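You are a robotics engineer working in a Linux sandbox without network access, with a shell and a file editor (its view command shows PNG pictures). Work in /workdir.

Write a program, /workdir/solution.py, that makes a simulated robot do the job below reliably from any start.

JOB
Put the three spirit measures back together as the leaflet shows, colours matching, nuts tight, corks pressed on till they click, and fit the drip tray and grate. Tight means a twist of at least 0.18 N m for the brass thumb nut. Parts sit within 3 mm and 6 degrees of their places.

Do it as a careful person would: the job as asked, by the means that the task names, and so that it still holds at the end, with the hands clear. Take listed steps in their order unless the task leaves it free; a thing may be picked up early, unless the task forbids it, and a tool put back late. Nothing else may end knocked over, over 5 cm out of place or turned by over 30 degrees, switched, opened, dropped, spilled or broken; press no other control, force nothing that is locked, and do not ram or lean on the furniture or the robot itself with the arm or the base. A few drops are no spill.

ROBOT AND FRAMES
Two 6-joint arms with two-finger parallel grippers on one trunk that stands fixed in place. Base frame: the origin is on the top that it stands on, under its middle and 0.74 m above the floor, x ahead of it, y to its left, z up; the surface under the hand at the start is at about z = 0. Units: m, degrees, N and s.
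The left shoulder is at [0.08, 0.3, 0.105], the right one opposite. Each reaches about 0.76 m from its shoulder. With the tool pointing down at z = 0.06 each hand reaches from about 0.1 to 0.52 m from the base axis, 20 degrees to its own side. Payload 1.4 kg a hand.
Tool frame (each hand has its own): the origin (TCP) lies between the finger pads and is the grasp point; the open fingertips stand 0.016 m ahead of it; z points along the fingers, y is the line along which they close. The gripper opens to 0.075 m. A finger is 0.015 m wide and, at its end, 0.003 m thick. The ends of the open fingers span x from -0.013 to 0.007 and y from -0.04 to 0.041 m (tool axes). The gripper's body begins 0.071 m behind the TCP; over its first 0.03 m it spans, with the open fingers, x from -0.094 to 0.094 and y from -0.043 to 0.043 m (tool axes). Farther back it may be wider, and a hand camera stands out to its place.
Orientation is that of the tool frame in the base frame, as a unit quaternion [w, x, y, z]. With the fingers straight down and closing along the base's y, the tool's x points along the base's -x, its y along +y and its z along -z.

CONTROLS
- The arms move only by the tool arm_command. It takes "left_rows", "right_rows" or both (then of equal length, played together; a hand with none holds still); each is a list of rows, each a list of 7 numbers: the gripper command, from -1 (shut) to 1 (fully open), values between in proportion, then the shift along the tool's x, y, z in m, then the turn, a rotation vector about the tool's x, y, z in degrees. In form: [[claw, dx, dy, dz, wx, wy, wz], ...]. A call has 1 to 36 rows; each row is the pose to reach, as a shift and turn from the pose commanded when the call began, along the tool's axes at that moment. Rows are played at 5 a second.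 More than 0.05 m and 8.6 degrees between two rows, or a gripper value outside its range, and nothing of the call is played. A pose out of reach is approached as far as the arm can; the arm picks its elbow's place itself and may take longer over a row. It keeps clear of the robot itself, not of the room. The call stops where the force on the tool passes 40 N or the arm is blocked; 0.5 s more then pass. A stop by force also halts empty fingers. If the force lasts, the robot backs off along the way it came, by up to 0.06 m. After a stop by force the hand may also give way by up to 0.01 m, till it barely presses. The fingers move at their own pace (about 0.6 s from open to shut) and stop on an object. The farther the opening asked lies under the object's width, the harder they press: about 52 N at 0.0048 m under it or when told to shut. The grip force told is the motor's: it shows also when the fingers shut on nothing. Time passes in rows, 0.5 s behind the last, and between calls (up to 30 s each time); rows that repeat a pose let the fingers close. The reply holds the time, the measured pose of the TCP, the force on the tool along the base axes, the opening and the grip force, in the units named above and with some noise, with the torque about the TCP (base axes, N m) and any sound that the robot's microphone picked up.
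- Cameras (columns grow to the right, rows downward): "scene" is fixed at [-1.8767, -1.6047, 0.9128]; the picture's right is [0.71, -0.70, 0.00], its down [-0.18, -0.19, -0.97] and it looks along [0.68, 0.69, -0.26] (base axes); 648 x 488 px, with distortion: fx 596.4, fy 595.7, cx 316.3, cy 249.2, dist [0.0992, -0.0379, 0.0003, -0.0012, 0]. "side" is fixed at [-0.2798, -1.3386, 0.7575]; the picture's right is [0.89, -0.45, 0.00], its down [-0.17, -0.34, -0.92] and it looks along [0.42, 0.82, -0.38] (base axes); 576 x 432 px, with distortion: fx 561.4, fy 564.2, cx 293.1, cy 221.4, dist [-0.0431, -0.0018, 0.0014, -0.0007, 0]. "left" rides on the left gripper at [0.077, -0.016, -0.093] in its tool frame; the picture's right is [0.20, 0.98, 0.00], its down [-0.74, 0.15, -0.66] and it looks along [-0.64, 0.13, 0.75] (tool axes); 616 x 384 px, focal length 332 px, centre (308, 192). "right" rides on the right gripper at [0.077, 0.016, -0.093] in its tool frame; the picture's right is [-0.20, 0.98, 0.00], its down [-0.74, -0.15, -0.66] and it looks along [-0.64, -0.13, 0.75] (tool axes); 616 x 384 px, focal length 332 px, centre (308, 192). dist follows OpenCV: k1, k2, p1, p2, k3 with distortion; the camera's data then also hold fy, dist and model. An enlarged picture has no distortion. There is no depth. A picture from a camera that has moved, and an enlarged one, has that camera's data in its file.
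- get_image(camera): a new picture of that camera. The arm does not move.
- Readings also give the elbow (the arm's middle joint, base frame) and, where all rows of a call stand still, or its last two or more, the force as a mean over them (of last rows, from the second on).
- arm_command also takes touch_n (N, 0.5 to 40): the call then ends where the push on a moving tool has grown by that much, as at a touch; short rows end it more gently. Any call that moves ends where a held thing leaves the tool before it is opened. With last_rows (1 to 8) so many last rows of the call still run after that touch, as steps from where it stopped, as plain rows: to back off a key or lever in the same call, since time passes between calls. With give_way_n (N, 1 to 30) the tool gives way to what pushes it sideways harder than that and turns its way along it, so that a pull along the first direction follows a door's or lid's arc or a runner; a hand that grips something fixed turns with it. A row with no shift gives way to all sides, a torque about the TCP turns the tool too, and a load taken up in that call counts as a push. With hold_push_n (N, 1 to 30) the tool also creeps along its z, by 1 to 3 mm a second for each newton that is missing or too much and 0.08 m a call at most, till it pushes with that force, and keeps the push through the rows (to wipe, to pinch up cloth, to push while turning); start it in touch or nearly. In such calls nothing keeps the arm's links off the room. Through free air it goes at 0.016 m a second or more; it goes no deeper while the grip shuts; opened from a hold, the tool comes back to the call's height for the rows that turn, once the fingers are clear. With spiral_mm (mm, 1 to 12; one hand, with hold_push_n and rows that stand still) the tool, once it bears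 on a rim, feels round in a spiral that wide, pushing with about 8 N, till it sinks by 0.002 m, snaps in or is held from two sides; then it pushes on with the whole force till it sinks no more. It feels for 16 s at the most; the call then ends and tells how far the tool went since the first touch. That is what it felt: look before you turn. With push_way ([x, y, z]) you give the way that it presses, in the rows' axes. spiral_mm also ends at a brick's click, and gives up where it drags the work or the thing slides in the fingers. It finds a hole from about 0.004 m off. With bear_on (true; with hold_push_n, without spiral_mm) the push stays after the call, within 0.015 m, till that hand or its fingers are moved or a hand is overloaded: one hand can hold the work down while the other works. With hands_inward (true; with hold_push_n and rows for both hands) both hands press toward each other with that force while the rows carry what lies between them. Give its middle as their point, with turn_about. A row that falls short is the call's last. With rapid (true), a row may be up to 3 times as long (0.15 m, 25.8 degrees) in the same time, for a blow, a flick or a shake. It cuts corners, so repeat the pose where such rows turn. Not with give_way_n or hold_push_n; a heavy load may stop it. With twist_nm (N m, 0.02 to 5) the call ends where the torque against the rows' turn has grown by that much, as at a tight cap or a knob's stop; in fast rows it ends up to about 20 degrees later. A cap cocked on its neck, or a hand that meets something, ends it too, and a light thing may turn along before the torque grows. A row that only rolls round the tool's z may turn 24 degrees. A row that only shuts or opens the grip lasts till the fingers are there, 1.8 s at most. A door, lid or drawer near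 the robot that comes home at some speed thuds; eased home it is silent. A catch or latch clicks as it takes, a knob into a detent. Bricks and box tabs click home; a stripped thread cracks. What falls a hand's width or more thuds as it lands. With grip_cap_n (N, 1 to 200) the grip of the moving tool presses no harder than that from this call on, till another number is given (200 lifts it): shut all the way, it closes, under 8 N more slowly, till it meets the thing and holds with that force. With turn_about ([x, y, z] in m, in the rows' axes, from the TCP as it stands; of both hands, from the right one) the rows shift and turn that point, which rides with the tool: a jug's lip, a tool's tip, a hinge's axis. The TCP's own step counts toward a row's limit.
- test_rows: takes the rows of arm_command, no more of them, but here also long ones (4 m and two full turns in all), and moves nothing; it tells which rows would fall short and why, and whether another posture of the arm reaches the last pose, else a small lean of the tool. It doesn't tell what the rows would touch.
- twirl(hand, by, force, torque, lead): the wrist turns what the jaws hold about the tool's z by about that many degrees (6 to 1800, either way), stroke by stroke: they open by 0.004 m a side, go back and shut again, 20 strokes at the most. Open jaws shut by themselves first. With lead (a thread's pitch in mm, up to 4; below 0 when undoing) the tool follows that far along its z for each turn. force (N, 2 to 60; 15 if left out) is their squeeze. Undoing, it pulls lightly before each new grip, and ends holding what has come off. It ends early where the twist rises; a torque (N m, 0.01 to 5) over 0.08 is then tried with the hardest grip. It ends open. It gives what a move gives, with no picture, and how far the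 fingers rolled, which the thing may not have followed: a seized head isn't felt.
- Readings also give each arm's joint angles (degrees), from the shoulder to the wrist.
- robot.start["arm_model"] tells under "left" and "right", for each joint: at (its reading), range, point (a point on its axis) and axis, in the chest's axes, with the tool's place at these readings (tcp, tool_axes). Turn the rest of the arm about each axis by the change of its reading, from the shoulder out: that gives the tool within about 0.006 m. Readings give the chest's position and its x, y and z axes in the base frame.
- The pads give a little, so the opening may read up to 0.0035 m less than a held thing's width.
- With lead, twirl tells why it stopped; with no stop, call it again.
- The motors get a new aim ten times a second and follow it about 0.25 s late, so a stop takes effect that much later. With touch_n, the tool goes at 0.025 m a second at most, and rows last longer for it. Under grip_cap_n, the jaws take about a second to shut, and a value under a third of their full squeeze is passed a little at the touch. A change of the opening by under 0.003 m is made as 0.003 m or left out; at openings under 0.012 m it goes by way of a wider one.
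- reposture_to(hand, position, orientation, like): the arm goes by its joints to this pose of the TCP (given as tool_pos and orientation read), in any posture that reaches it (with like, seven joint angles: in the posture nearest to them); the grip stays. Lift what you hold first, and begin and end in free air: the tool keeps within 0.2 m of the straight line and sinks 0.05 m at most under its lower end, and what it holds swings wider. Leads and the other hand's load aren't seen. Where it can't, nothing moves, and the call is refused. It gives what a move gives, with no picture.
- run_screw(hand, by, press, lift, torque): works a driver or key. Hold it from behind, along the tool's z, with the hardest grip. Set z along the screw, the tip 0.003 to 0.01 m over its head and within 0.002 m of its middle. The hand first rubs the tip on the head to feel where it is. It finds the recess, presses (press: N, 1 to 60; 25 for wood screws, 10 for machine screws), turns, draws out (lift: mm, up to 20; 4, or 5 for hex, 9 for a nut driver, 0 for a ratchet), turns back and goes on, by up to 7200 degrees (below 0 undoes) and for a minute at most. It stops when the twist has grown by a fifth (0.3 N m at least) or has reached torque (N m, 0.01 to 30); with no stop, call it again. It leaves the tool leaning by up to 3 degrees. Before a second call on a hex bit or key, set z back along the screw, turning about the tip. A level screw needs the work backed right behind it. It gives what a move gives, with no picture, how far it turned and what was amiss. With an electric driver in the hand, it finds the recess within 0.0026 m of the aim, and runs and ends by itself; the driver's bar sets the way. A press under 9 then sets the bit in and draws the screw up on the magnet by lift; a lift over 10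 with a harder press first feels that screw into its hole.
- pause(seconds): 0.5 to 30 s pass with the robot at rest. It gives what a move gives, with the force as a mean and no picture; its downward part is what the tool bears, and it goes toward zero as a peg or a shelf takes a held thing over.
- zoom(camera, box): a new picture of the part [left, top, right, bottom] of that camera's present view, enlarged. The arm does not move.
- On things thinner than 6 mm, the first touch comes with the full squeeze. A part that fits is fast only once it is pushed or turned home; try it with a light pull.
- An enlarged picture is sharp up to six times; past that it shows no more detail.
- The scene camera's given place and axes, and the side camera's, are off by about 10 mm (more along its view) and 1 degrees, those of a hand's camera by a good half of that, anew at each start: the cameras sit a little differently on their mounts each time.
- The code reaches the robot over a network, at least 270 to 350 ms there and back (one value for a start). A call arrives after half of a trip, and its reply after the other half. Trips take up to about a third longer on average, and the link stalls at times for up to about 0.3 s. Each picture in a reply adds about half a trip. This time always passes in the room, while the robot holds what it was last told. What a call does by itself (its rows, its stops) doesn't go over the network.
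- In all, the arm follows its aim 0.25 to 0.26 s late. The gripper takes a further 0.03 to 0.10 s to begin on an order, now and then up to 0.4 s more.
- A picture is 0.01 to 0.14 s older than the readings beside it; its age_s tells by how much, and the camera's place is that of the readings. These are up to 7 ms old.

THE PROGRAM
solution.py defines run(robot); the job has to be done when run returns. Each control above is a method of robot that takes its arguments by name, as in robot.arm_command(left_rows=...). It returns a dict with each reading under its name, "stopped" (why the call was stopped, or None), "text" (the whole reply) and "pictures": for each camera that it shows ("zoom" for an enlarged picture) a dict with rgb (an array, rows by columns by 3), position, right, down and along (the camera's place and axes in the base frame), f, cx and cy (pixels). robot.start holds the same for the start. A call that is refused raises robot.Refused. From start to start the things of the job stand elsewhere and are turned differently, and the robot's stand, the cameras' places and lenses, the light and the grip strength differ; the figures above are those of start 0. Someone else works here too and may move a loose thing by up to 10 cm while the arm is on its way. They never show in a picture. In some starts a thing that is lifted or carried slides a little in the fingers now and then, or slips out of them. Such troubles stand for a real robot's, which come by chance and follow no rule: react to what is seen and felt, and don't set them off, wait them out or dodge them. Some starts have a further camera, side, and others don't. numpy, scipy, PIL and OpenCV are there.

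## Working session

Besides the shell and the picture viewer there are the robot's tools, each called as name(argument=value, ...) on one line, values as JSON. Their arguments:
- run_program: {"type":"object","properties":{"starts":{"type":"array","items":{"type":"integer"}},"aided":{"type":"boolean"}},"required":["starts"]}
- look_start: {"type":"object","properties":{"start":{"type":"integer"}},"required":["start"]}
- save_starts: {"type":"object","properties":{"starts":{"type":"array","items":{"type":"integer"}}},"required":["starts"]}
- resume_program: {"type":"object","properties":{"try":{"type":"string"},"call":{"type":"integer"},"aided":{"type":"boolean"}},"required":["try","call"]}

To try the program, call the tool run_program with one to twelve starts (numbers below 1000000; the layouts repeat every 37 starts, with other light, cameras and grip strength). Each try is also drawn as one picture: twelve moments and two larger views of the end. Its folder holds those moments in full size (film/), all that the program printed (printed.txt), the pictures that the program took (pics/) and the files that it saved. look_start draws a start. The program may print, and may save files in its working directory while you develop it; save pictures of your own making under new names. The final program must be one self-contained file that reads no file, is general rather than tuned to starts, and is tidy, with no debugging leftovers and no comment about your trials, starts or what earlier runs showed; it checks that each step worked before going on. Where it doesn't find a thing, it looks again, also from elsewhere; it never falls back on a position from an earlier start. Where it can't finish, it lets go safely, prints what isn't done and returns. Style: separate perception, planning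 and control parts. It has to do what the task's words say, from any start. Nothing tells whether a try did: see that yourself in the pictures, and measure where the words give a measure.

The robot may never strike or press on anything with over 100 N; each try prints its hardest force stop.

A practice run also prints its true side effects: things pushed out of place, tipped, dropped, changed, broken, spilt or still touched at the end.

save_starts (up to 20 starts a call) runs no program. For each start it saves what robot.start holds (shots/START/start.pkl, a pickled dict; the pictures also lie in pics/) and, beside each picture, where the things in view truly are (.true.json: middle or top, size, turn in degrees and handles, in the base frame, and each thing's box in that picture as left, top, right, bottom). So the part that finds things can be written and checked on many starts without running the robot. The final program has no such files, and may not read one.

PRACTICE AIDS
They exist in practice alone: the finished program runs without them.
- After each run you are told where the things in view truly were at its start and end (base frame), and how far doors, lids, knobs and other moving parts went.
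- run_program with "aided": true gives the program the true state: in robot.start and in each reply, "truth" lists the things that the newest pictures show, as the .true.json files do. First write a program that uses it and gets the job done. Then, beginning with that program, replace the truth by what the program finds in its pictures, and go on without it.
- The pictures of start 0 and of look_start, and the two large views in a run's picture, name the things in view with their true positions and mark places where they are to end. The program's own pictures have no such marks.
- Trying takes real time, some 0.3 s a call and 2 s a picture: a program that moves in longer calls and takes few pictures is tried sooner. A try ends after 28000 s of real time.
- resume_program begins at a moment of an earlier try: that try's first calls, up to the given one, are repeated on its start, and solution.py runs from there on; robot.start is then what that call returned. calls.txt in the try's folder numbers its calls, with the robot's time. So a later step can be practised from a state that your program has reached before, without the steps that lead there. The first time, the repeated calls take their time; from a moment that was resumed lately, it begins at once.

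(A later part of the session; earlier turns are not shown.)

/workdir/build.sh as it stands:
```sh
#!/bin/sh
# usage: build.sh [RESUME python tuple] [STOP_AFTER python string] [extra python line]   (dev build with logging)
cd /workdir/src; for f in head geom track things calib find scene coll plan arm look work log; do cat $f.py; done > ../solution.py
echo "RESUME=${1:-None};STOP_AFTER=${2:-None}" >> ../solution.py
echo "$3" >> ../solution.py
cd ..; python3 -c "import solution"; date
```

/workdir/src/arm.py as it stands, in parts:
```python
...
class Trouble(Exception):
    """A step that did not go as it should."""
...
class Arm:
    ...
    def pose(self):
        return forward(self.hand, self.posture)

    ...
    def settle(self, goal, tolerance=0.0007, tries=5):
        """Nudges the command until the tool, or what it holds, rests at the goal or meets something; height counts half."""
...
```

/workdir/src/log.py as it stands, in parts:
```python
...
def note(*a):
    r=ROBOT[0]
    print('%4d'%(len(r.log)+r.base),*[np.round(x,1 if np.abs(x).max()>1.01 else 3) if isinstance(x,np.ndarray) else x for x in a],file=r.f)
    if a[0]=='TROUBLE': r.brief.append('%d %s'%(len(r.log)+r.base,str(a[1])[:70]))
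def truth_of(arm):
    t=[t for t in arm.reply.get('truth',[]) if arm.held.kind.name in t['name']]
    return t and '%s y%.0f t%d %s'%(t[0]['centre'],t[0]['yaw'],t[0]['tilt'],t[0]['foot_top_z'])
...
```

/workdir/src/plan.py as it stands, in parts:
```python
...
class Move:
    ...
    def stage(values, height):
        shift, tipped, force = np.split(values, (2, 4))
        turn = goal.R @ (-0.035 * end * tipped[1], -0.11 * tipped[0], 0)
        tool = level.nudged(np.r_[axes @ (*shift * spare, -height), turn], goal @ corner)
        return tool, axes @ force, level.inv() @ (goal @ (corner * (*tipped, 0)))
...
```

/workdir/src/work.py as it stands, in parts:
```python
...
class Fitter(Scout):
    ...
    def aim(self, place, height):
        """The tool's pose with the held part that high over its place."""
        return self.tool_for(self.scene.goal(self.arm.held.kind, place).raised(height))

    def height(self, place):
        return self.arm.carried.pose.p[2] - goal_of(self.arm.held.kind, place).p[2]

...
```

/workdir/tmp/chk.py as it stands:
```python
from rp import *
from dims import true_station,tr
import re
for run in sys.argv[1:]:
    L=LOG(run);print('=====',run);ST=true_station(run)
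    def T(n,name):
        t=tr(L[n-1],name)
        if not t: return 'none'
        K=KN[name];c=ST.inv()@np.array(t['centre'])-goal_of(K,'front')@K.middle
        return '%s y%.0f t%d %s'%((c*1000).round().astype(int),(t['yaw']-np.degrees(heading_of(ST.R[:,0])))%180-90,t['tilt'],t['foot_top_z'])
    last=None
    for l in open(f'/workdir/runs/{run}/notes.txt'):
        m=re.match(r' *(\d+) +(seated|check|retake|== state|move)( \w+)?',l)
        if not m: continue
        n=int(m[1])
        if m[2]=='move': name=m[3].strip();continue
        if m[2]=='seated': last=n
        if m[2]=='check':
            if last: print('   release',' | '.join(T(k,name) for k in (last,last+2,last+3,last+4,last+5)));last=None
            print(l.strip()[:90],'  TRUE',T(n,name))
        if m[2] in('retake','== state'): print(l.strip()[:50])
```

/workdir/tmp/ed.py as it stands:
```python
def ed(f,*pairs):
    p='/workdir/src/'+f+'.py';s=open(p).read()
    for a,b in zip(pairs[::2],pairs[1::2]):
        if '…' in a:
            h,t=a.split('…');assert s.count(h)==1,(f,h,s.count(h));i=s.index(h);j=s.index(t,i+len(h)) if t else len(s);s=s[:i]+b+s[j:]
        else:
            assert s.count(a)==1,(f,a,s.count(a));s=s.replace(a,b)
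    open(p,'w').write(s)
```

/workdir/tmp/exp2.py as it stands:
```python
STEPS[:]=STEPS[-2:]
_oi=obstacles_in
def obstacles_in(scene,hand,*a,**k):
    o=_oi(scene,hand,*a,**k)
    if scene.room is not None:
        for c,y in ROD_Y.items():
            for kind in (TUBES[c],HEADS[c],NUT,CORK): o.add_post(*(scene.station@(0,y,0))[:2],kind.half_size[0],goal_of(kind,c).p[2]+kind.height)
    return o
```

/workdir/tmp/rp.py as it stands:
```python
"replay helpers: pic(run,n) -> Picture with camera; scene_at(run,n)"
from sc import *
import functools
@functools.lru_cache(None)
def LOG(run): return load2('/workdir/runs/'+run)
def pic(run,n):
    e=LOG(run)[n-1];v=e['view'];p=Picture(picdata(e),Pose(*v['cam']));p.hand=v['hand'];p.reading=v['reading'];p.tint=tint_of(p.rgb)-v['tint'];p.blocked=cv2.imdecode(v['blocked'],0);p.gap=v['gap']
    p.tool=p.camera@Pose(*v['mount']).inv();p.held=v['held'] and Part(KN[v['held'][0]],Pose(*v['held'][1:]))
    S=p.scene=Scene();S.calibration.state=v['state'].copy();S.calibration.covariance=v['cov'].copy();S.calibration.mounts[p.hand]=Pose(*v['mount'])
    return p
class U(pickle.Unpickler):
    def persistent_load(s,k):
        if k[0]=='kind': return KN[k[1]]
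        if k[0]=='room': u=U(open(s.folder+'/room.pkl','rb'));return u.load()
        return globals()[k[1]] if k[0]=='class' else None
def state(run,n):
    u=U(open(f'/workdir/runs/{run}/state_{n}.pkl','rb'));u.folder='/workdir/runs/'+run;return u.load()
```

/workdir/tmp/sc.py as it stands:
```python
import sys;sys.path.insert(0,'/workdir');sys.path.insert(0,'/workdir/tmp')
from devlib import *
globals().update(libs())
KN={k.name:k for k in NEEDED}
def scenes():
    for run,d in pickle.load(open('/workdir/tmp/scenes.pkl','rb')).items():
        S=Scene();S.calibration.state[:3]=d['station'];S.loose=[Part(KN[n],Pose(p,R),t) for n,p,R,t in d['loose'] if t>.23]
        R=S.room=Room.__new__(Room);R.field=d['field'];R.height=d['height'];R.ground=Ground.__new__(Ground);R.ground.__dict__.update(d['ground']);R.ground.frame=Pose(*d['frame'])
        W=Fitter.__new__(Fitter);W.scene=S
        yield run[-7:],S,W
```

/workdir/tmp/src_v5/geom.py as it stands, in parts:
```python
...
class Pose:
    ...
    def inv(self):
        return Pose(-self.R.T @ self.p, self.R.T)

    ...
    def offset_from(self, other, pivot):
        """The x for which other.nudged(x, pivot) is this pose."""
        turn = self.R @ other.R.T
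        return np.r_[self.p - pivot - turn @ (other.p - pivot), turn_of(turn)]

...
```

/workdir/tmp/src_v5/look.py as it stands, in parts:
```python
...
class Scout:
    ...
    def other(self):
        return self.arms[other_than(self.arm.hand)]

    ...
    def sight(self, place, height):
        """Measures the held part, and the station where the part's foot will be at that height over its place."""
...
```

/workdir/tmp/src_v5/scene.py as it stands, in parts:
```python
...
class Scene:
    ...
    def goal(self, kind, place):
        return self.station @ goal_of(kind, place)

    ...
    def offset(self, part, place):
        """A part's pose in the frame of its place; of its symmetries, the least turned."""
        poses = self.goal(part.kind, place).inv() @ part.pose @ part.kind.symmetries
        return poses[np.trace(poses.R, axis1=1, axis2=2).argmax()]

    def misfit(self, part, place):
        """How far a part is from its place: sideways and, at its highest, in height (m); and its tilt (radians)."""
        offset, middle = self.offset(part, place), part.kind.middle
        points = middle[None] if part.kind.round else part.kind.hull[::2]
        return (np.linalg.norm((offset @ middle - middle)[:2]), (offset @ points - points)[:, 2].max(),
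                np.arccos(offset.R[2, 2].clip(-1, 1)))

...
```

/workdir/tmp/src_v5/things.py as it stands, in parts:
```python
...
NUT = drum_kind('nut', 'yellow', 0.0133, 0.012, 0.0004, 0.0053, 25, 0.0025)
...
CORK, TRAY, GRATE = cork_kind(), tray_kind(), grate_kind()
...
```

```bash
cd /workdir; grep -n "landed\|seg\|check\|retake" runs/030_start47/notes.txt | cut -c1-200; cat tmp/a.py | head -40
```

```text
15: 100   landed -0.9 [0.278, -0.15, 0.017] y-91 t6 [0.005, 0.029]
16: 101    seg [-1. -1.  1.  1.  0.  0.  2.] [ 3.  -1.6 -0.2 -1.3 -6.   0.1] [0.278, -0.15, 0.017] y-91 t6 [0.005, 0.028]
17: 102    seg [-1.   0.4  1.   1.   0.   3.5  2. ] [ 4.2  1.3  0.9 -2.6 -6.7  0.1] [0.278, -0.149, 0.02] y-91 t6 [0.005, 0.035]
18: 103    seg [-1.   0.4  1.   0.   0.   3.5  3. ] [ 3.3  2.  -0.5  0.2 -6.3 -0.1] [0.278, -0.149, 0.016] y-91 t6 [0.005, 0.027]
19: 104    seg [-1.  0.  1.  0.  0.  0.  3.] [ 2.6 -0.8 -0.1 -0.1 -6.2 -0.3] [0.278, -0.15, 0.016] y-91 t6 [0.005, 0.027]
20: 105    seg [0.4 0.  1.  0.  4.5 0.  3. ] [-4.  -0.8  0.2 -0.2 -7.  -1. ] [0.275, -0.149, 0.017] y-91 t7 [0.005, 0.029]
21: 106    seg [0.4 0.  0.  0.  4.5 0.  5. ] [-3.3  0.2  0.7  0.7 -1.2 -1.5] [0.275, -0.149, 0.016] y-91 t4 [0.006, 0.027]
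22: 107    seg [0. 0. 0. 0. 0. 0. 5.] [ 0.8 -0.4  0.9  0.4 -1.2 -0.7] [0.275, -0.149, 0.016] y-91 t4 [0.005, 0.027]
23: 108    seg [0. 0. 0. 0. 0. 0. 0.] [ 1.2 -1.5  2.2 -0.2 -1.  -0.2] [0.276, -0.15, 0.017] y-90 t4 [0.007, 0.027]
28: 120 check tray front [3.6 4.7 5.5] [4.4 0.5 0.3] 0.59
31: 125 check tray front [3.5 3.4 3.5] [4.  0.9 1.7] 0.58
32: 125 retake tray left 1.66 45.0
39: 146   landed -1.0 [0.277, -0.151, 0.018] y-90 t6 [0.005, 0.031]
40: 147    seg [-1. -1.  1.  1.  0.  0.  2.] [ 3.4  6.  -0.4  1.8 -5.8  0.3] [0.277, -0.151, 0.017] y-90 t6 [0.005, 0.03]
41: 148    seg [-1.   0.4  1.   1.   0.   3.5  2. ] [-0.1  2.7  2.1  3.2 -5.1  0.1] [0.276, -0.151, 0.021] y-90 t5 [0.005, 0.036]
42: 149    seg [-1.   0.4  1.   0.   0.   3.5  3. ] [-0.   3.5  1.   0.8 -5.1 -0.1] [0.277, -0.151, 0.016] y-90 t5 [0.005, 0.028]
43: 150    seg [-1.  0.  1.  0.  0.  0.  3.] [ 2.2  5.3  0.2  0.8 -5.3  0.2] [0.277, -0.151, 0.016] y-90 t5 [0.005, 0.027]
44: 151    seg [0.4 0.  1.  0.  4.5 0.  3. ] [-5.8  4.1  0.1  0.3 -5.3  0.6] [0.274, -0.151, 0.016] y-90 t6 [0.005, 0.028]
45: 152    seg [0.4 0.  0.  0.  4.5 0.  5. ] [-4.6  4.  -0.9  0.7  1.4  0.1] [0.274, -0.151, 0.014] y-90 t0 [0.005, 0.022]
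46: 153    seg [0. 0. 0. 0. 0. 0. 5.] [-1.2  4.4 -0.8  0.6  1.1  0.2] [0.274, -0.151, 0.013] y-90 t0 [0.005, 0.022]
47: 154    seg [0. 0. 0. 0. 0. 0. 0.] [-2.1  3.3  0.6  0.5  0.7  0. ] [0.274, -0.151, 0.014] y-90 t0 [0.005, 0.022]
52: 166 check tray front [ 1.3 -0.3  0.4] [ 0.8 -1.  -1. ] 0.58
from sc import *
import time
only=sys.argv[1:]
for run,S,W in scenes():
    out=[];t0=time.time()
    for kind,c in [(k,c) for k in (RING,FLOAT,TUBES,HEADS,NUT,CORK) for c in COLOURS]+[(TRAY,'front'),(GRATE,'front')]:
        kind=kind[c] if isinstance(kind,dict) else kind
        ps=sorted([p for p in S.loose if p.kind is kind],key=lambda p:np.linalg.norm(p.middle-S.station.p))
        if ps:
            if not only or kind.name.split()[-1] in only:
                m=plan_move(S,ps[0],c,{h:[] for h in HANDS})
                out.append(kind.name.split()[-1]+(':NONE%s'%ps[0].middle[:2].round(2) if m is None else ':%s%.1f/%d%s'%(m.hand[0],m.cost,round(np.degrees(lean_of(m.grasp))),'R' if m.relay else '')))
            S.loose.remove(ps[0])
        S.fitted.append((kind,c))
    print(run,S.calibration.state[:3].round(2),'%.0fs'%(time.time()-t0),' '.join(out))
```

```bash
cd /workdir; grep -h "  # " runs/02[3-9]*/notes.txt runs/030*/notes.txt | sed 's/^ *[0-9]* *# //' | sed 's/[-0-9.]\+/N/g' | sort | uniq -c | sort -rn | head -30 | cut -c1-230; cd tmp; time python3 a.py 2>&1 | cut -c1-420
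```

```text
     69 the right forearm leant on something, up to N N
     10 stopped in row N (left hand): the force on the tool changed by as much as was asked; the commanded pose now lies on the row's line, as far along as the tool got
     10 right hand out of reach, approached as far as the arm can: row N (row N: the arm would meet the robot's body; short by N m and N degrees)
     10 left hand out of reach, approached as far as the arm can: row N (row N: the arm would meet the robot's body; short by N m and N degrees)
      9 heard: snap
      7 stopped in row N (left hand): the torque grew by the amount asked; the commanded pose is now the measured one
      6 stopped in row N (right hand): the torque grew by the amount asked; the commanded pose is now the measured one
      2 left hand out of reach, approached as far as the arm can: row N (row N: the arm can't take that pose from this posture; short by N m and N degrees)
      1 stopped in row N (right hand): the force on the tool changed by as much as was asked; the commanded pose now lies on the row's line, as far along as the tool got
_start0 [ 0.34 -0.15  0.  ] 8s ring:r1.9/-25 ring:r1.8/-20 ring:l4.8/-25R float:l0.7/35 float:r0.7/35 float:r1.0/40 tube:l0.6/40 tube:r0.6/40 tube:r0.7/45 head:r0.4/30 head:l1.4/40 head:r0.7/30 nut:r3.1/-35 nut:r0.6/30 nut:r3.7/25 cork:l1.3/-65 cork:r0.7/75 cork:r0.6/75 tray:r2.9/38 grate:r5.3/0
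start38 [ 0.35 -0.15 -0.01] 7s ring:r1.7/-25 ring:r1.5/-30 ring:r1.8/-25 float:l0.7/35 float:l2.0/45 float:r0.7/35 tube:l0.6/40 tube:r0.6/40 tube:r0.8/45 head:r0.5/30 head:r0.4/30 head:r0.4/35 nut:r0.7/35 nut:r0.6/30 nut:l3.4/25R cork:l2.9/-45 cork:r2.0/-55 tray:l4.6/30R grate:r3.2/0
start39 [ 0.36 -0.14  0.02] 7s ring:r1.7/-25 ring:r1.6/-30 ring:l4.7/-25R float:r0.7/30 float:r0.7/30 float:l3.5/25R tube:l0.6/40 tube:r0.6/40 tube:r0.6/45 head:r0.4/30 head:r0.4/35 head:r0.5/35 nut:r0.5/30 nut:r0.6/30 cork:r0.8/70 cork:r1.1/90 cork:r1.2/40 tray:NONE[0.62 0.07] grate:r4.5/0
start40 [ 0.36 -0.14  0.8 ] 17s ring:r3.0/-30 ring:r2.1/-30 ring:l5.6/-30R float:r0.7/30 float:r0.8/30 tube:r0.6/35 tube:r0.6/40 tube:r0.6/45 head:r0.3/30 head:r0.5/30 head:r0.4/35 nut:l0.7/40 nut:r0.6/30 nut:r0.6/35 cork:r1.6/-60 cork:r4.3/105R cork:r4.0/-180R tray:l2.6/45 grate:r5.1/8R
start41 [ 0.35  0.14 -0.  ] 5s ring:l1.7/-30 float:l0.7/30 float:l0.9/30 float:l0.8/35 tube:l0.6/40 tube:l1.4/40 tube:l0.7/45 head:l0.4/30 head:r1.4/45 head:l0.5/35 nut:l0.5/30 nut:l0.6/30 nut:r0.7/35 cork:r0.6/75 cork:r0.6/80 cork:r0.5/75 tray:l4.6/30R grate:r2.8/30
start42 [0.35 0.15 0.01] 5s ring:l1.7/-25 ring:l1.5/-30 ring:l1.8/-25 float:l0.7/30 float:r2.1/45 float:l0.7/35 tube:l0.6/40 tube:l0.6/40 tube:l0.6/45 head:l0.4/30 head:l0.6/30 head:l0.4/35 nut:l4.4/5R nut:l0.6/30 nut:l0.6/35 cork:r3.4/95 cork:l1.1/35 cork:l1.2/40 tray:l1.6/38 grate:r3.1/30
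start44 [0.29 0.1  0.  ] 9s ring:l3.4/-25 ring:l1.9/-20 ring:l2.1/-25 float:l2.1/-35 float:l0.7/30 tube:l0.7/40 tube:l0.7/45 head:l0.4/30 head:l0.4/35 head:r0.5/35 nut:r0.9/40 nut:r0.6/35 nut:r0.6/35 cork:l1.7/-60 cork:r0.9/90 cork:l4.3/-180R tray:l1.4/23 grate:r2.5/15
start46 [ 0.35  0.14 -0.02] 15s ring:l1.7/-25 ring:l2.1/-35 ring:l1.8/-25 float:l0.7/30 float:l0.7/30 float:l0.8/35 tube:l0.6/40 tube:l0.6/40 head:l0.5/35 head:l0.4/30 head:r0.6/40 nut:l0.5/30 nut:l0.6/30 nut:l0.6/35 cork:l3.9/-180R cork:r3.9/-180R cork:l0.6/75 tray:l1.5/38 grate:r2.9/30
real	1m12.329s
user	2m8.734s
sys	0m3.561s
```

```bash
cd /workdir; cp -r src tmp/src_v6; cat > tmp/e31.py <<'EOF'
from ed import ed
ed('log',"        if isinstance(o,type) and globals()","        if o is _Fitter: return ('class','_Fitter')\n        if isinstance(o,type) and globals()")
ed('plan',"NESTLING = np.array([…\n\n\ndef obstacles_in",'''NESTLING = np.array([       # forward and to the near end: shift and tipping (shares), force (N); force down; where it acts
    [-1.0, -1.0, 1.0, 1.0, 0.0, 0.0, 0.0, 1.0],
    [-1.0, -1.0, 1.0, 1.0, 0.0, 0.0, 2.0, 1.0],
    [-1.0, 0.4, 1.0, 1.0, 0.0, 3.5, 2.0, 1.0],
    [-1.0, 0.4, 1.0, 0.0, 0.0, 3.5, 3.0, 0.0],
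    [-1.0, 0.0, 1.0, 0.0, 0.0, 0.0, 3.0, 0.0],
    [0.3, 0.0, 1.0, 0.0, 7.0, 0.0, 3.0, 0.6],
    [0.3, 0.0, 0.8, 0.0, 7.0, 0.0, 3.0, -0.1],
    [0.3, 0.0, 0.0, 0.0, 7.0, 0.0, 5.0, 0.6],
    [0.3, 0.0, 0.0, 0.0, 7.0, 0.0, 5.0, -0.1],
    [0.0, 0.0, 0.0, 0.0, 0.0, 0.0, 5.0, 0.0],
    [0.0, 0.0, 0.0, 0.0, 0.0, 0.0, 0.0, 0.0]])''',
"        shift, tipped, force = np.split(values, (2, 4))","        shift, tipped, force, along = np.split(values, (2, 4, 7))",
"(corner * (*tipped, 0))","(corner * (tipped[0], along[0], 0))")
ed('work',"            z = stage(0 * after, 0)[0]; note('   seg', after, arm.pose.offset_from(z, z.p) * np.repeat((1000, 57.3), 3), truth_of(arm))\n",
'''            z = stage(0 * after, 0)[0]; note('   seg', after, arm.pose.offset_from(z, z.p) * np.repeat((1000, 57.3), 3), truth_of(arm))
        if arm.held.kind is GRATE:
            self.sight(place, 0)
            note('  seated', self.scene.offset(arm.carried, place).p * 1000, np.array(self.scene.misfit(arm.carried, place)) * (1000, 1000, 57.3))
            arm.settle(self.aim(place, self.height(place)), 0.001, 2)
''')
ed('look',"        for hand, turn in itertools.product((self.arm.hand, self.other.hand), (0.65, -0.65)):","        for hand, (turn, elevation) in itertools.product((self.arm.hand, self.other.hand), ((0.6, 42), (-0.4, 72))):",
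"0.22, 52, turn, goal.R[:, 1])","0.22, elevation, turn, goal.R[:, 1])")
ed('scene',"        spare = 0.009 if part.kind in (NUT, CORK) else 0.0…",'''        spare = 0.009 if part.kind in (NUT, CORK) else 0.0
        most_aside, most_over = {TRAY: (0.0045, 0.0022), GRATE: (0.0028, 0.0025)}.get(part.kind, (0.0032, 0.003 + spare))
        return aside < most_aside and -0.004 < over < most_over and tilt < np.radians(9 if spare else 6)
''')
ed('arm',"            batch = [self.commanded.inv()","            leaning = 'leant on' in self.reply['text']\n            batch = [self.commanded.inv()",
"                raise Trouble(f'the {self.hand} arm was held up: {why}')\n","                raise Trouble(f'the {self.hand} arm was held up: {why}')\n            if 'leant on' in self.reply['text'] and not leaning:\n                raise Trouble(f'the {self.hand} arm touched something')\n")
EOF
cd tmp; python3 e31.py; cd ..; ./build.sh None None "exec(open('/workdir/tmp/exp2.py').read())"; cd tmp; timeout 500 python3 dry.py 38 2>&1 | tail -5; python3 -c "
import pickle
s=pickle.load(open('/workdir/shots/0/start.pkl','rb'));print('text' in s)"
```

```text
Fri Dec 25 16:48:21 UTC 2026
start38 t 1322 calls 651 pics 204 cpu 18
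True
```

run_program(starts=[40,41,44,45,47,48,49,50], aided=true)

```text
start 40: the program ran to its end; ended at 526 s after 288 calls; force stops 0; side effects: none; picture: runs/031_start40/film.png
truly, at the start (base frame, m): orange seal ring middle [0.196, -0.191, 0.004], turned -75.0 degrees; blue float middle [0.163, -0.089, 0.009], turned 62.0 degrees; red-banded sight tube middle [0.129, 0.013, 0.028], turned 4.0 degrees; red measure head middle [0.404, -0.518, 0.01], turned -123.0 degrees; orange seal ring middle [0.079, -0.046, 0.004], turned -149.0 degrees; green-banded sight tube middle [0.155, 0.098, 0.035], turned 115.0 degrees; green measure head middle [0.371, -0.006, 0.01], turned -5.0 degrees; orange seal ring middle [0.082, 0.145, 0.004], turned -150.0 degrees; blue float middle [-0.136, -0.032, 0.009], turned 21.0 degrees; yellow-banded sight tube middle [0.408, 0.094, 0.045], turned 84.0 degrees; yellow measure head middle [0.5, -0.468, 0.01], turned 140.0 degrees; black drip tray middle [0.259, 0.239, 0.009], turned -1.0 degrees; steel drip grate middle [0.245, -0.393, 0.013], turned -142.0 degrees; bottle cork middle [0.427, -0.075, 0.012], turned -13.0 degrees; brass thumb nut middle [0.238, -0.28, 0.006], turned 90.0 degrees; bottle cork middle [0.49, -0.152, 0.012], turned -98.0 degrees
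truly, at the end (base frame, m): orange seal ring middle [0.196, -0.191, 0.004], turned -75.0 degrees; blue float middle [0.161, -0.091, 0.009], turned 62.0 degrees; red-banded sight tube middle [0.129, 0.013, 0.028], turned 4.0 degrees; red measure head middle [0.404, -0.518, 0.01], turned -123.0 degrees; orange seal ring middle [0.079, -0.046, 0.004], turned -149.0 degrees; blue float middle [-0.057, -0.042, 0.009], turned -49.0 degrees; green-banded sight tube middle [0.155, 0.098, 0.035], turned 115.0 degrees; green measure head middle [0.371, -0.006, 0.01], turned -5.0 degrees; orange seal ring middle [0.082, 0.145, 0.004], turned -150.0 degrees; yellow-banded sight tube middle [0.408, 0.094, 0.045], turned 84.0 degrees; yellow measure head middle [0.5, -0.468, 0.01], turned 140.0 degrees; black drip tray middle [0.301, -0.196, 0.014], turned 135.0 degrees; steel drip grate middle [0.3, -0.197, 0.022], turned -45.0 degrees; brass thumb nut middle [0.308, 0.03, 0.006], turned -38.0 degrees; bottle cork middle [0.427, -0.075, 0.012], turned -13.0 degrees; brass thumb nut middle [0.238, -0.28, 0.006], turned 90.0 degrees
t=525 calls=288

start 41: the program ran to its end; ended at 508 s after 283 calls; force stops 0; side effects: none; picture: runs/031_start41/film.png
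truly, at the start (base frame, m): orange seal ring middle [0.413, 0.115, 0.004], turned -104.0 degrees; blue float middle [0.506, 0.09, 0.009], turned 154.0 degrees; red-banded sight tube middle [0.357, 0.349, 0.028], turned 31.0 degrees; red measure head middle [0.299, -0.048, 0.01], turned 96.0 degrees; green-banded sight tube middle [0.43, 0.342, 0.035], turned -59.0 degrees; green measure head middle [0.167, 0.218, 0.01], turned -155.0 degrees; orange seal ring middle [0.114, 0.561, 0.004], turned -72.0 degrees; yellow-banded sight tube middle [0.292, 0.507, 0.045], turned -24.0 degrees; yellow measure head middle [0.124, 0.042, 0.01], turned 67.0 degrees; black drip tray middle [0.591, 0.224, 0.009], turned -95.0 degrees; steel drip grate middle [0.457, -0.086, 0.013], turned -95.0 degrees; brass thumb nut middle [0.48, 0.195, 0.006], turned -102.0 degrees; brass thumb nut middle [0.459, -0.236, 0.006], turned 84.0 degrees; bottle cork middle [0.184, -0.142, 0.012], turned -99.0 degrees; brass thumb nut middle [0.1, -0.148, 0.006], turned -13.0 degrees; bottle cork middle [0.281, -0.139, 0.012], turned 168.0 degrees
truly, at the end (base frame, m): orange seal ring middle [0.413, 0.115, 0.004], turned -104.0 degrees; blue float middle [0.506, 0.09, 0.009], turned 154.0 degrees; red-banded sight tube middle [0.357, 0.349, 0.028], turned 31.0 degrees; red measure head middle [0.299, -0.048, 0.01], turned 96.0 degrees; orange seal ring middle [0.177, 0.382, 0.004], turned -27.0 degrees; blue float middle [0.244, 0.319, 0.009], turned -111.0 degrees; green-banded sight tube middle [0.43, 0.342, 0.035], turned -59.0 degrees; green measure head middle [0.167, 0.218, 0.01], turned -155.0 degrees; orange seal ring middle [0.114, 0.561, 0.004], turned -72.0 degrees; blue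 float middle [0.275, 0.367, 0.009], turned 0.0 degrees; yellow-banded sight tube middle [0.292, 0.507, 0.045], turned -24.0 degrees; yellow measure head middle [0.121, 0.037, 0.01], turned 68.0 degrees; black drip tray middle [0.274, 0.149, 0.014], turned 90.0 degrees; steel drip grate middle [0.274, 0.149, 0.022], turned -90.0 degrees; brass thumb nut middle [0.48, 0.195, 0.006], turned -102.0 degrees; bottle cork middle [0.284, -0.239, 0.012], turned -56.0 degrees
t=507 calls=283 154 the left arm was held up: out of reach

start 44: the program ran to its end; ended at 566 s after 319 calls; force stops 0; side effects: none; picture: runs/031_start44/film.png
truly, at the start (base frame, m): orange seal ring middle [0.231, 0.296, 0.004], turned -148.0 degrees; blue float middle [0.186, 0.468, 0.009], turned 76.0 degrees; red-banded sight tube middle [0.448, 0.468, 0.028], turned -79.0 degrees; red measure head middle [0.069, -0.156, 0.01], turned -2.0 degrees; orange seal ring middle [0.07, 0.083, 0.004], turned 86.0 degrees; blue float middle [-0.027, 0.322, 0.009], turned 74.0 degrees; green-banded sight tube middle [0.183, 0.553, 0.035], turned -167.0 degrees; green measure head middle [0.441, 0.056, 0.01], turned -88.0 degrees; orange seal ring middle [0.121, 0.209, 0.004], turned -2.0 degrees; yellow-banded sight tube middle [0.361, 0.406, 0.045], turned 82.0 degrees; yellow measure head middle [0.322, -0.138, 0.01], turned -74.0 degrees; black drip tray middle [0.487, 0.23, 0.009], turned 129.0 degrees; steel drip grate middle [0.398, -0.094, 0.013], turned -95.0 degrees; brass thumb nut middle [0.459, -0.326, 0.006], turned -116.0 degrees; bottle cork middle [0.082, 0.017, 0.012], turned -77.0 degrees; brass thumb nut middle [0.37, -0.34, 0.006], turned -126.0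 degrees
truly, at the end (base frame, m): orange seal ring middle [0.231, 0.296, 0.004], turned -148.0 degrees; red-banded sight tube middle [0.448, 0.468, 0.028], turned -79.0 degrees; red measure head middle [0.069, -0.156, 0.01], turned -2.0 degrees; orange seal ring middle [0.07, 0.083, 0.004], turned 86.0 degrees; blue float middle [-0.027, 0.322, 0.009], turned 74.0 degrees; green-banded sight tube middle [0.183, 0.553, 0.035], turned -167.0 degrees; green measure head middle [0.441, 0.056, 0.01], turned -88.0 degrees; orange seal ring middle [0.121, 0.209, 0.004], turned -2.0 degrees; yellow-banded sight tube middle [0.361, 0.406, 0.045], turned 82.0 degrees; yellow measure head middle [0.322, -0.138, 0.01], turned -74.0 degrees; black drip tray middle [0.225, 0.1, 0.014], turned 90.0 degrees; steel drip grate middle [0.225, 0.1, 0.022], turned -89.0 degrees; brass thumb nut middle [0.459, -0.326, 0.006], turned -116.0 degrees; bottle cork middle [0.082, 0.017, 0.012], turned -77.0 degrees; brass thumb nut middle [0.37, -0.34, 0.006], turned -126.0 degrees; bottle cork middle [0.219, -0.1, 0.012], turned -76.0 degrees
t=566 calls=319

start 45: the program ran to its end; ended at 449 s after 238 calls; force stops 0; side effects: none; picture: runs/031_start45/film.png
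truly, at the start (base frame, m): red-banded sight tube middle [0.144, 0.117, 0.028], turned -65.0 degrees; red measure head middle [0.26, -0.379, 0.01], turned -123.0 degrees; orange seal ring middle [0.075, -0.142, 0.004], turned -122.0 degrees; blue float middle [0.17, -0.07, 0.009], turned 38.0 degrees; green-banded sight tube middle [0.437, -0.089, 0.035], turned 136.0 degrees; green measure head middle [0.18, -0.433, 0.01], turned -179.0 degrees; orange seal ring middle [0.54, -0.011, 0.004], turned 91.0 degrees; yellow-banded sight tube middle [0.227, 0.1, 0.045], turned -48.0 degrees; yellow measure head middle [0.368, -0.363, 0.01], turned 90.0 degrees; black drip tray middle [0.346, 0.213, 0.009], turned -113.0 degrees; steel drip grate middle [0.427, -0.543, 0.013], turned 116.0 degrees; brass thumb nut middle [0.167, -0.131, 0.006], turned -82.0 degrees; bottle cork middle [0.198, -0.232, 0.012], turned 170.0 degrees; brass thumb nut middle [0.497, -0.254, 0.006], turned 16.0 degrees; bottle cork middle [0.433, -0.163, 0.012], turned -46.0 degrees; brass thumb nut middle [0.493, -0.369, 0.006], turned -151.0 degrees
truly, at the end (base frame, m): blue float middle [0.155, -0.175, 0.009], turned -78.0 degrees; red-banded sight tube middle [0.144, 0.117, 0.028], turned -65.0 degrees; red measure head middle [0.26, -0.379, 0.01], turned -123.0 degrees; orange seal ring middle [0.075, -0.142, 0.004], turned -122.0 degrees; blue float middle [0.17, -0.07, 0.009], turned 38.0 degrees; green-banded sight tube middle [0.437, -0.089, 0.035], turned 136.0 degrees; green measure head middle [0.18, -0.433, 0.01], turned -179.0 degrees; orange seal ring middle [0.54, -0.011, 0.004], turned 91.0 degrees; blue float middle [0.468, 0.0, 0.009], turned 103.0 degrees; yellow-banded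 sight tube middle [0.227, 0.1, 0.045], turned -48.0 degrees; yellow measure head middle [0.368, -0.363, 0.01], turned 90.0 degrees; black drip tray middle [0.275, -0.151, 0.014], turned 90.0 degrees; steel drip grate middle [0.276, -0.152, 0.022], turned 90.0 degrees; brass thumb nut middle [0.167, -0.131, 0.006], turned -82.0 degrees; bottle cork middle [0.198, -0.232, 0.012], turned 170.0 degrees; brass thumb nut middle [0.497, -0.254, 0.006], turned 16.0 degrees
t=448 calls=238 80 the left arm was held up: stopped in row 5 (left hand): the held thing

start 47: the program ran to its end; ended at 1652 s after 676 calls; force stops 0; side effects: none; picture: runs/031_start47/film.png
truly, at the start (base frame, m): orange seal ring middle [0.288, 0.065, 0.004], turned 20.0 degrees; blue float middle [0.262, 0.144, 0.009], turned -177.0 degrees; red-banded sight tube middle [0.456, 0.072, 0.028], turned -45.0 degrees; red measure head middle [0.386, -0.535, 0.01], turned -177.0 degrees; orange seal ring middle [0.203, 0.093, 0.004], turned -67.0 degrees; blue float middle [0.504, 0.293, 0.009], turned -47.0 degrees; green-banded sight tube middle [0.129, -0.035, 0.035], turned 174.0 degrees; green measure head middle [0.179, -0.11, 0.01], turned -63.0 degrees; orange seal ring middle [0.388, 0.072, 0.004], turned 177.0 degrees; yellow-banded sight tube middle [0.223, 0.233, 0.045], turned -46.0 degrees; yellow measure head middle [0.302, -0.326, 0.01], turned -38.0 degrees; black drip tray middle [0.455, 0.2, 0.009], turned 0.0 degrees; steel drip grate middle [0.461, -0.337, 0.013], turned -116.0 degrees; brass thumb nut middle [0.239, -0.325, 0.006], turned -25.0 degrees; bottle cork middle [0.188, -0.424, 0.012], turned -73.0 degrees; bottle cork middle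 [0.469, -0.131, 0.012], turned -155.0 degrees
truly, at the end (base frame, m): orange seal ring middle [0.288, 0.065, 0.004], turned 20.0 degrees; blue float middle [0.262, 0.144, 0.009], turned -177.0 degrees; red-banded sight tube middle [0.456, 0.072, 0.028], turned -45.0 degrees; red measure head middle [0.386, -0.535, 0.01], turned -177.0 degrees; orange seal ring middle [0.203, 0.093, 0.004], turned -67.0 degrees; green-banded sight tube middle [0.129, -0.035, 0.035], turned 174.0 degrees; green measure head middle [0.179, -0.11, 0.01], turned -63.0 degrees; orange seal ring middle [0.388, 0.072, 0.004], turned 177.0 degrees; yellow-banded sight tube middle [0.223, 0.233, 0.045], turned -46.0 degrees; yellow measure head middle [0.302, -0.326, 0.01], turned -38.0 degrees; black drip tray middle [0.274, -0.15, 0.014], turned -90.0 degrees; steel drip grate middle [0.481, -0.365, 0.023], turned 70.0 degrees; brass thumb nut middle [0.239, -0.325, 0.006], turned -25.0 degrees; bottle cork middle [0.188, -0.424, 0.012], turned -73.0 degrees; brass thumb nut middle [0.175, -0.237, 0.006], turned -11.0 degrees; bottle cork middle [0.469, -0.131, 0.012], turned -155.0 degrees
Stopped, because no grate is to be found. Not done: grate (front).
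t=1651 calls=676 143 the right arm was held up: stopped in row 9 (right hand): the held thi; 202 no grate is to be found; 261 no grate is to be found; 320 no grate is to be found; 379 no grate is to be found; 438 no grate is to be found; 497 no grate is to be found; 556 no grate is to be found; 615 no grate is to be found; 674 no grate is to be found

start 48: the program ran to its end; ended at 358 s after 189 calls; force stops 0; side effects: none; picture: runs/031_start48/film.png
truly, at the start (base frame, m): orange seal ring middle [0.131, 0.019, 0.004], turned -37.0 degrees; blue float middle [0.063, -0.06, 0.009], turned 36.0 degrees; red-banded sight tube middle [0.344, 0.081, 0.028], turned -11.0 degrees; red measure head middle [0.201, -0.392, 0.01], turned 88.0 degrees; orange seal ring middle [0.178, 0.228, 0.004], turned 58.0 degrees; green-banded sight tube middle [0.385, 0.301, 0.035], turned 33.0 degrees; green measure head middle [0.306, -0.288, 0.01], turned 100.0 degrees; orange seal ring middle [0.094, 0.168, 0.004], turned -3.0 degrees; yellow-banded sight tube middle [0.278, 0.096, 0.045], turned -20.0 degrees; yellow measure head middle [0.158, -0.142, 0.01], turned 3.0 degrees; black drip tray middle [0.513, 0.174, 0.009], turned -90.0 degrees; steel drip grate middle [0.368, -0.489, 0.013], turned -98.0 degrees; brass thumb nut middle [0.409, -0.194, 0.006], turned 101.0 degrees; bottle cork middle [0.129, -0.444, 0.012], turned -121.0 degrees; brass thumb nut middle [0.446, -0.325, 0.006], turned 71.0 degrees; bottle cork middle [0.263, -0.469, 0.012], turned 147.0 degrees
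truly, at the end (base frame, m): orange seal ring middle [0.131, 0.019, 0.004], turned -37.0 degrees; blue float middle [0.063, -0.06, 0.009], turned 36.0 degrees; red-banded sight tube middle [0.344, 0.081, 0.028], turned -11.0 degrees; red measure head middle [0.201, -0.392, 0.01], turned 88.0 degrees; orange seal ring middle [0.178, 0.228, 0.004], turned 58.0 degrees; blue float middle [0.427, -0.063, 0.009], turned 22.0 degrees; green-banded sight tube middle [0.385, 0.301, 0.035], turned 33.0 degrees; green measure head middle [0.306, -0.288, 0.01], turned 100.0 degrees; orange seal ring middle [0.094, 0.168, 0.004], turned -3.0 degrees; yellow-banded sight tube middle [0.278, 0.096, 0.045], turned -20.0 degrees; yellow measure head middle [0.158, -0.142, 0.01], turned 3.0 degrees; black drip tray middle [0.224, -0.099, 0.014], turned -90.0 degrees; steel drip grate middle [0.226, -0.1, 0.022], turned -90.0 degrees; brass thumb nut middle [0.409, -0.194, 0.006], turned 101.0 degrees; bottle cork middle [0.129, -0.444, 0.012], turned -121.0 degrees; brass thumb nut middle [0.446, -0.325, 0.006], turned 71.0 degrees
t=357 calls=189

start 49: the program ran to its end; ended at 339 s after 190 calls; force stops 0; side effects: none; picture: runs/031_start49/film.png
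truly, at the start (base frame, m): orange seal ring middle [0.154, 0.002, 0.004], turned 4.0 degrees; blue float middle [0.216, 0.304, 0.009], turned 88.0 degrees; red-banded sight tube middle [0.329, 0.167, 0.028], turned -126.0 degrees; red measure head middle [0.195, -0.223, 0.01], turned 78.0 degrees; orange seal ring middle [0.261, 0.369, 0.004], turned 30.0 degrees; blue float middle [0.413, 0.078, 0.009], turned -49.0 degrees; green-banded sight tube middle [0.284, 0.294, 0.035], turned 24.0 degrees; green measure head middle [0.444, -0.003, 0.01], turned 173.0 degrees; orange seal ring middle [0.253, 0.2, 0.004], turned -179.0 degrees; blue float middle [0.402, 0.317, 0.009], turned 108.0 degrees; yellow-banded sight tube middle [0.153, 0.074, 0.045], turned 159.0 degrees; yellow measure head middle [0.444, -0.17, 0.01], turned -106.0 degrees; black drip tray middle [0.542, 0.146, 0.009], turned 76.0 degrees; steel drip grate middle [0.466, -0.349, 0.013], turned -68.0 degrees; brass thumb nut middle [0.41, -0.096, 0.006], turned -79.0 degrees; bottle cork middle [0.349, -0.362, 0.012], turned -18.0 degrees
truly, at the end (base frame, m): orange seal ring middle [0.154, 0.002, 0.004], turned 4.0 degrees; red-banded sight tube middle [0.329, 0.167, 0.028], turned -126.0 degrees; red measure head middle [0.195, -0.223, 0.01], turned 78.0 degrees; orange seal ring middle [0.261, 0.369, 0.004], turned 30.0 degrees; blue float middle [0.413, 0.078, 0.009], turned -49.0 degrees; green-banded sight tube middle [0.284, 0.294, 0.035], turned 24.0 degrees; green measure head middle [0.444, -0.003, 0.01], turned 173.0 degrees; orange seal ring middle [0.253, 0.2, 0.004], turned -179.0 degrees; yellow-banded sight tube middle [0.153, 0.074, 0.045], turned 159.0 degrees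; yellow measure head middle [0.444, -0.17, 0.01], turned -106.0 degrees; black drip tray middle [0.274, -0.049, 0.014], turned 90.0 degrees; steel drip grate middle [0.276, -0.048, 0.022], turned -90.0 degrees; brass thumb nut middle [0.41, -0.096, 0.006], turned -79.0 degrees; bottle cork middle [0.349, -0.362, 0.012], turned -18.0 degrees; brass thumb nut middle [0.221, -0.287, 0.006], turned 44.0 degrees; bottle cork middle [0.359, -0.497, 0.012], turned 116.0 degrees
t=338 calls=190

start 50: the program ran to its end; ended at 519 s after 308 calls; force stops 0; side effects: none; picture: runs/031_start50/film.png
truly, at the start (base frame, m): orange seal ring middle [0.469, 0.165, 0.004], turned -2.0 degrees; blue float middle [0.443, 0.248, 0.009], turned -30.0 degrees; red-banded sight tube middle [0.565, 0.173, 0.028], turned -180.0 degrees; red measure head middle [0.345, -0.171, 0.01], turned -168.0 degrees; blue float middle [0.399, 0.137, 0.009], turned -27.0 degrees; green-banded sight tube middle [0.233, 0.339, 0.035], turned 114.0 degrees; green measure head middle [0.206, -0.155, 0.01], turned -104.0 degrees; orange seal ring middle [0.453, 0.59, 0.004], turned 5.0 degrees; yellow-banded sight tube middle [0.353, 0.432, 0.045], turned -67.0 degrees; yellow measure head middle [0.117, 0.05, 0.01], turned 112.0 degrees; black drip tray middle [0.529, 0.404, 0.009], turned -117.0 degrees; steel drip grate middle [0.422, -0.088, 0.013], turned -96.0 degrees; brass thumb nut middle [0.248, -0.045, 0.006], turned 123.0 degrees; bottle cork middle [0.357, -0.341, 0.012], turned 120.0 degrees; brass thumb nut middle [0.125, -0.22, 0.006], turned -136.0 degrees; bottle cork middle [0.562, 0.083, 0.012], turned -157.0 degrees
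truly, at the end (base frame, m): red-banded sight tube middle [0.565, 0.173, 0.028], turned -180.0 degrees; red measure head middle [0.345, -0.171, 0.01], turned -168.0 degrees; orange seal ring middle [0.173, 0.45, 0.004], turned -130.0 degrees; blue float middle [0.399, 0.137, 0.009], turned -27.0 degrees; green-banded sight tube middle [0.233, 0.339, 0.035], turned 114.0 degrees; green measure head middle [0.206, -0.155, 0.01], turned -104.0 degrees; orange seal ring middle [0.453, 0.59, 0.004], turned 5.0 degrees; blue float middle [0.323, 0.339, 0.009], turned -42.0 degrees; yellow-banded sight tube middle [0.353, 0.432, 0.045], turned -67.0 degrees; yellow measure head middle [0.117, 0.05, 0.01], turned 112.0 degrees; black drip tray middle [0.274, 0.15, 0.014], turned 90.0 degrees; steel drip grate middle [0.274, 0.151, 0.022], turned -90.0 degrees; brass thumb nut middle [0.248, -0.045, 0.006], turned 123.0 degrees; bottle cork middle [0.357, -0.341, 0.012], turned 120.0 degrees; brass thumb nut middle [0.125, -0.22, 0.006], turned -136.0 degrees; bottle cork middle [0.562, 0.083, 0.012], turned -157.0 degrees
t=519 calls=308 125 the left arm was held up: out of reach
```

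```bash
cd /workdir; cd tmp; python3 chk.py 031_start40 031_start41 031_start44 031_start45 031_start47 031_start48 031_start49 031_start50 | grep -v release | cut -c1-150; cd ..; grep -n -A14 "== state tray" runs/031_start47/notes.txt | cut -c1-220;  grep -B8 -A14 "TROUBLE" runs/031_start45/notes.txt | cut -c1-220
```

```text
===== 031_start40
66 == state survey t=151 cpu=36
145 check tray front [0.822 0.205 0.66 ] [-0.262  0.72  -0.984] 0.57   TRUE [-1  0  0] y0 t0 [0.005, 0.022]
145 == state tray front t=286 cpu=52
234 check grate front [0.4 5.4 1.9] [-0.1 -0.6  2.6] 0.69   TRUE [ 2 -1  0] y0 t0 [0.009, 0.035]
234 retake grate left 4.28 23.0
287 check grate front [ 2.1 -0.1  0.4] [-2.  -1.  -0.5] 0.77   TRUE [-2 -1  0] y0 t0 [0.009, 0.035]
287 == state grate front t=519 cpu=68
===== 031_start41
65 == state survey t=142 cpu=35
153 check tray front [ 0.944 -0.095  0.503] [ 0.72   0.497 -0.499] 0.59   TRUE [1 0 0] y0 t0 [0.005, 0.022]
153 == state tray front t=291 cpu=52
224 check grate front [3.9 2.7 0.7] [-4.  -0.1  2. ] 0.67   TRUE [-2  0  0] y0 t0 [0.009, 0.035]
229 check grate front [4.3 4.9 1.7] [-4.6 -0.7  3.2] 0.65   TRUE [-2  0  0] y0 t0 [0.009, 0.035]
229 retake grate right 3.44 30.0
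277 check grate front [3.7 3.1 1.3] [-4.  -0.5  1.8] 0.68   TRUE [-1 -1  0] y0 t0 [0.009, 0.035]
282 check grate front [1.6 0.  1. ] [ 1.6 -0.3 -1.9] 0.62   TRUE [-1 -1  0] y0 t0 [0.009, 0.035]
282 == state grate front t=501 cpu=68
===== 031_start44
74 == state survey t=171 cpu=41
131 check tray front [2.4 0.5 1. ] [-2.5 -0.5 -0.4] 0.58   TRUE [-1 -1  0] y0 t0 [0.005, 0.022]
131 == state tray front t=260 cpu=49
199 check grate front [13.7  5.7  5.5] [-0.5 13.7  3.1] 0.72   TRUE [ 0 13  5] y1 t5 [0.009, 0.044]
204 check grate front [13.7  7.3  6.1] [-1.  13.8  3.8] 0.72   TRUE [ 0 13  5] y1 t5 [0.009, 0.044]
204 retake grate right 4.0 30.0
264 check grate front [12.8  5.9  1.3] [ 2.2 12.9  3.5] 0.65   TRUE [ 0 12  7] y1 t4 [0.009, 0.049]
269 check grate front [12.8  5.7  1.4] [ 2.3 12.9  3.1] 0.64   TRUE [ 0 12  7] y1 t4 [0.009, 0.049]
269 retake grate right 5.43 30.0
318 check grate front [0.869 0.12  0.431] [-0.405  0.748 -0.485] 0.76   TRUE [0 0 0] y1 t0 [0.009, 0.035]
318 == state grate front t=558 cpu=69
===== 031_start45
66 == state survey t=151 cpu=37
136 check tray front [ 2.4 -0.4  0.3] [-2.1  0.9 -0.8] 0.51   TRUE [-1  1  0] y0 t0 [0.005, 0.022]
136 == state tray front t=271 cpu=53
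236 check grate front [1.7 0.3 0.4] [ 0.  -1.7  0.1] 0.68   TRUE [ 1 -2  0] y0 t0 [0.009, 0.035]
236 == state grate front t=436 cpu=66
===== 031_start47
66 == state survey t=150 cpu=36
124 check tray front [ 1.1 -0.8  0.5] [ 1.   0.4 -1.4] 0.48   TRUE [-1  0  0] y0 t0 [0.005, 0.022]
129 check tray front [ 3.  -0.4  0.7] [ 3.  -0.1 -1.8] 0.6   TRUE [-1  0  0] y0 t0 [0.005, 0.022]
129 == state tray front t=251 cpu=47
===== 031_start48
66 == state survey t=148 cpu=32
119 check tray front [1.7 0.9 2.2] [-1.3 -0.5 -0.7] 0.54   TRUE [-1 -1  0] y0 t0 [0.005, 0.022]
119 == state tray front t=236 cpu=40
188 check grate front [1.5 1.7 0.7] [-1.6 -0.3  1.3] 0.7   TRUE [1 0 0] y0 t0 [0.009, 0.035]
188 == state grate front t=346 cpu=48
===== 031_start49
65 == state survey t=136 cpu=34
119 check tray front [0.4 1.1 1. ] [-0.035 -0.463 -0.496] 0.61   TRUE [-1 -1  0] y0 t0 [0.005, 0.022]
119 == state tray front t=224 cpu=43
189 check grate front [2.  1.8 1. ] [0.5 1.8 0.8] 0.7   TRUE [1 2 0] y0 t0 [0.009, 0.035]
189 == state grate front t=328 cpu=50
===== 031_start50
68 == state survey t=148 cpu=36
124 check tray front [1.2 4.8 3.6] [1.4 0.7 1.8] 0.45   TRUE [1 1 2] y-1 t5 [0.005, 0.027]
133 check tray front [1.5 2.6 2.7] [1.9 0.3 1. ] 0.45   TRUE [1 1 2] y-1 t5 [0.005, 0.027]
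138 check tray front [1.9 4.  3.6] [2.1 1.1 1.8] 0.52   TRUE [1 1 2] y-1 t5 [0.005, 0.027]
142 check tray front [2.  4.5 4.1] [2.5 0.8 1.7] 0.55   TRUE [1 1 2] y-1 t5 [0.005, 0.027]
142 retake tray right 1.59 45.0
181 check tray front [1.3 0.1 0.6] [ 0.1  1.2 -1.1] 0.59   TRUE [-1  1  0] y0 t0 [0.005, 0.022]
181 == state tray front t=333 cpu=54
253 check grate front [2.4 3.1 1.1] [ 1.  -2.4  1.1] 0.7   TRUE [ 1 -2  2] y0 t1 [0.009, 0.039]
258 check grate front [3.2 9.2 2.4] [-2.1 -3.1  5.9] 0.61   TRUE [ 1 -2  2] y0 t1 [0.009, 0.039]
258 retake grate right 5.39 30.0
307 check grate front [ 1.6 -0.5  0.2] [-1.2  1.1 -0.7] 0.74   TRUE [-1  1  0] y0 t0 [0.009, 0.035]
307 == state grate front t=511 cpu=67
55: 129 == state tray front t=251 cpu=47
56- 132 inspect grate -> grate [ 0.453 -0.35   0.006] [0. 0. 1.] 0.79
57- 132 move grate right cost 2.99 lean 0.0 None
58- 135 take grate right [-6.7 -4.6  0.6] 0.75
59- 140 gripped 0.0032 50.4 [ 0.1 -0.1  1.6]
60- 142   held grate [-1.5 -0.1  2.4] [0.3 1.3 0.4] 0.69 169 gap 0.0032
61- 142 bring 7.6
62- 143   # heard: thud | stopped in row 9 (right hand): the held thing left the tool; the commanded pose is now the measured one
63- 143 TROUBLE the right arm was held up: stopped in row 9 (right hand): the held thing left the tool; the commanded pose is now the measured one
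64- 202 TROUBLE no grate is to be found
65- 261 TROUBLE no grate is to be found
66- 320 TROUBLE no grate is to be found
67- 379 TROUBLE no grate is to be found
68- 438 TROUBLE no grate is to be found
69- 497 TROUBLE no grate is to be found
  66    loose float[ 0.17 -0.07]0.93 nut[ 0.16 -0.13]0.90 ring[ 0.07 -0.14]0.88 ring[0.4  0.04]0.86 float[ 0.15 -0.17]0.81 float[ 0.46 -0.  ]0.76 cork[ 0.19 -0.23]0.54 nut[ 0.35 -0.38]0.38 ring[ 0.54 -0.02]0.69 grate[ 0.
  69 inspect tray -> tray [0.355 0.213 0.008] [0. 0. 1.] 0.82
  69 move tray left cost 1.43 lean 38.0 None
  72 take tray left [1.1 2.2 3.8] 0.65
  77 gripped 0.0022 53.1 [-1.4  0.1 -1.8]
  79   held tray [1.1 0.5 0.1] [ 0.253  0.027 -0.431] 0.7 129 gap 0.0022
  79 bring 0.9
  80   # heard: thud | stopped in row 5 (left hand): the held thing left the tool; the commanded pose is now the measured one
  80 TROUBLE the left arm was held up: stopped in row 5 (left hand): the held thing left the tool; the commanded pose is now the measured one
  86 inspect tray -> tray [0.371 0.2   0.008] [0. 0. 1.] 0.74
  86 move tray left cost 1.55 lean 15.0 None
  89 take tray left [1.8 2.7 0.2] 0.67
  94 gripped 0.0022 52.8 [-0.912 -0.127 -0.28 ]
  96   held tray [ 1.9 -0.4 -1.1] [-0.2 -0.9  1.3] 0.57 145 gap 0.0022
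  96 bring 1.4
  98   held tray [ 0.7 -0.1 -1.6] [-0.   2.4 -0.1] 0.6 146 gap 0.0022
  98   station left doubt [3.1 3.5 4. ] shift [-0.4 -0.9  2.8  0.1 -0.  -0.4] 0.58 504
 100   held tray [ 0.5 -0.1 -1.2] [0.1 2.3 0. ] 0.52 146 gap 0.0022
 100   station left doubt [1.9 1.9 2.4] shift [-1.8 -0.8  1.5  0.   0.2 -0.1] 0.66 220
 104 under [-1.   1.6 -2.2]
 106   held tray [ 0.7 -0.1 -2. ] [0.3 1.4 0.2] 0.52 146 gap 0.0022
 106   station left doubt [1.3 1.3 1.6] shift [ 0.253 -0.351  0.226  0.072 -0.124  0.019] 0.57 229
 112 enter 4.1 [ 0.4 -1.5 -0. ] [-0.226 -0.056  0.052]
```

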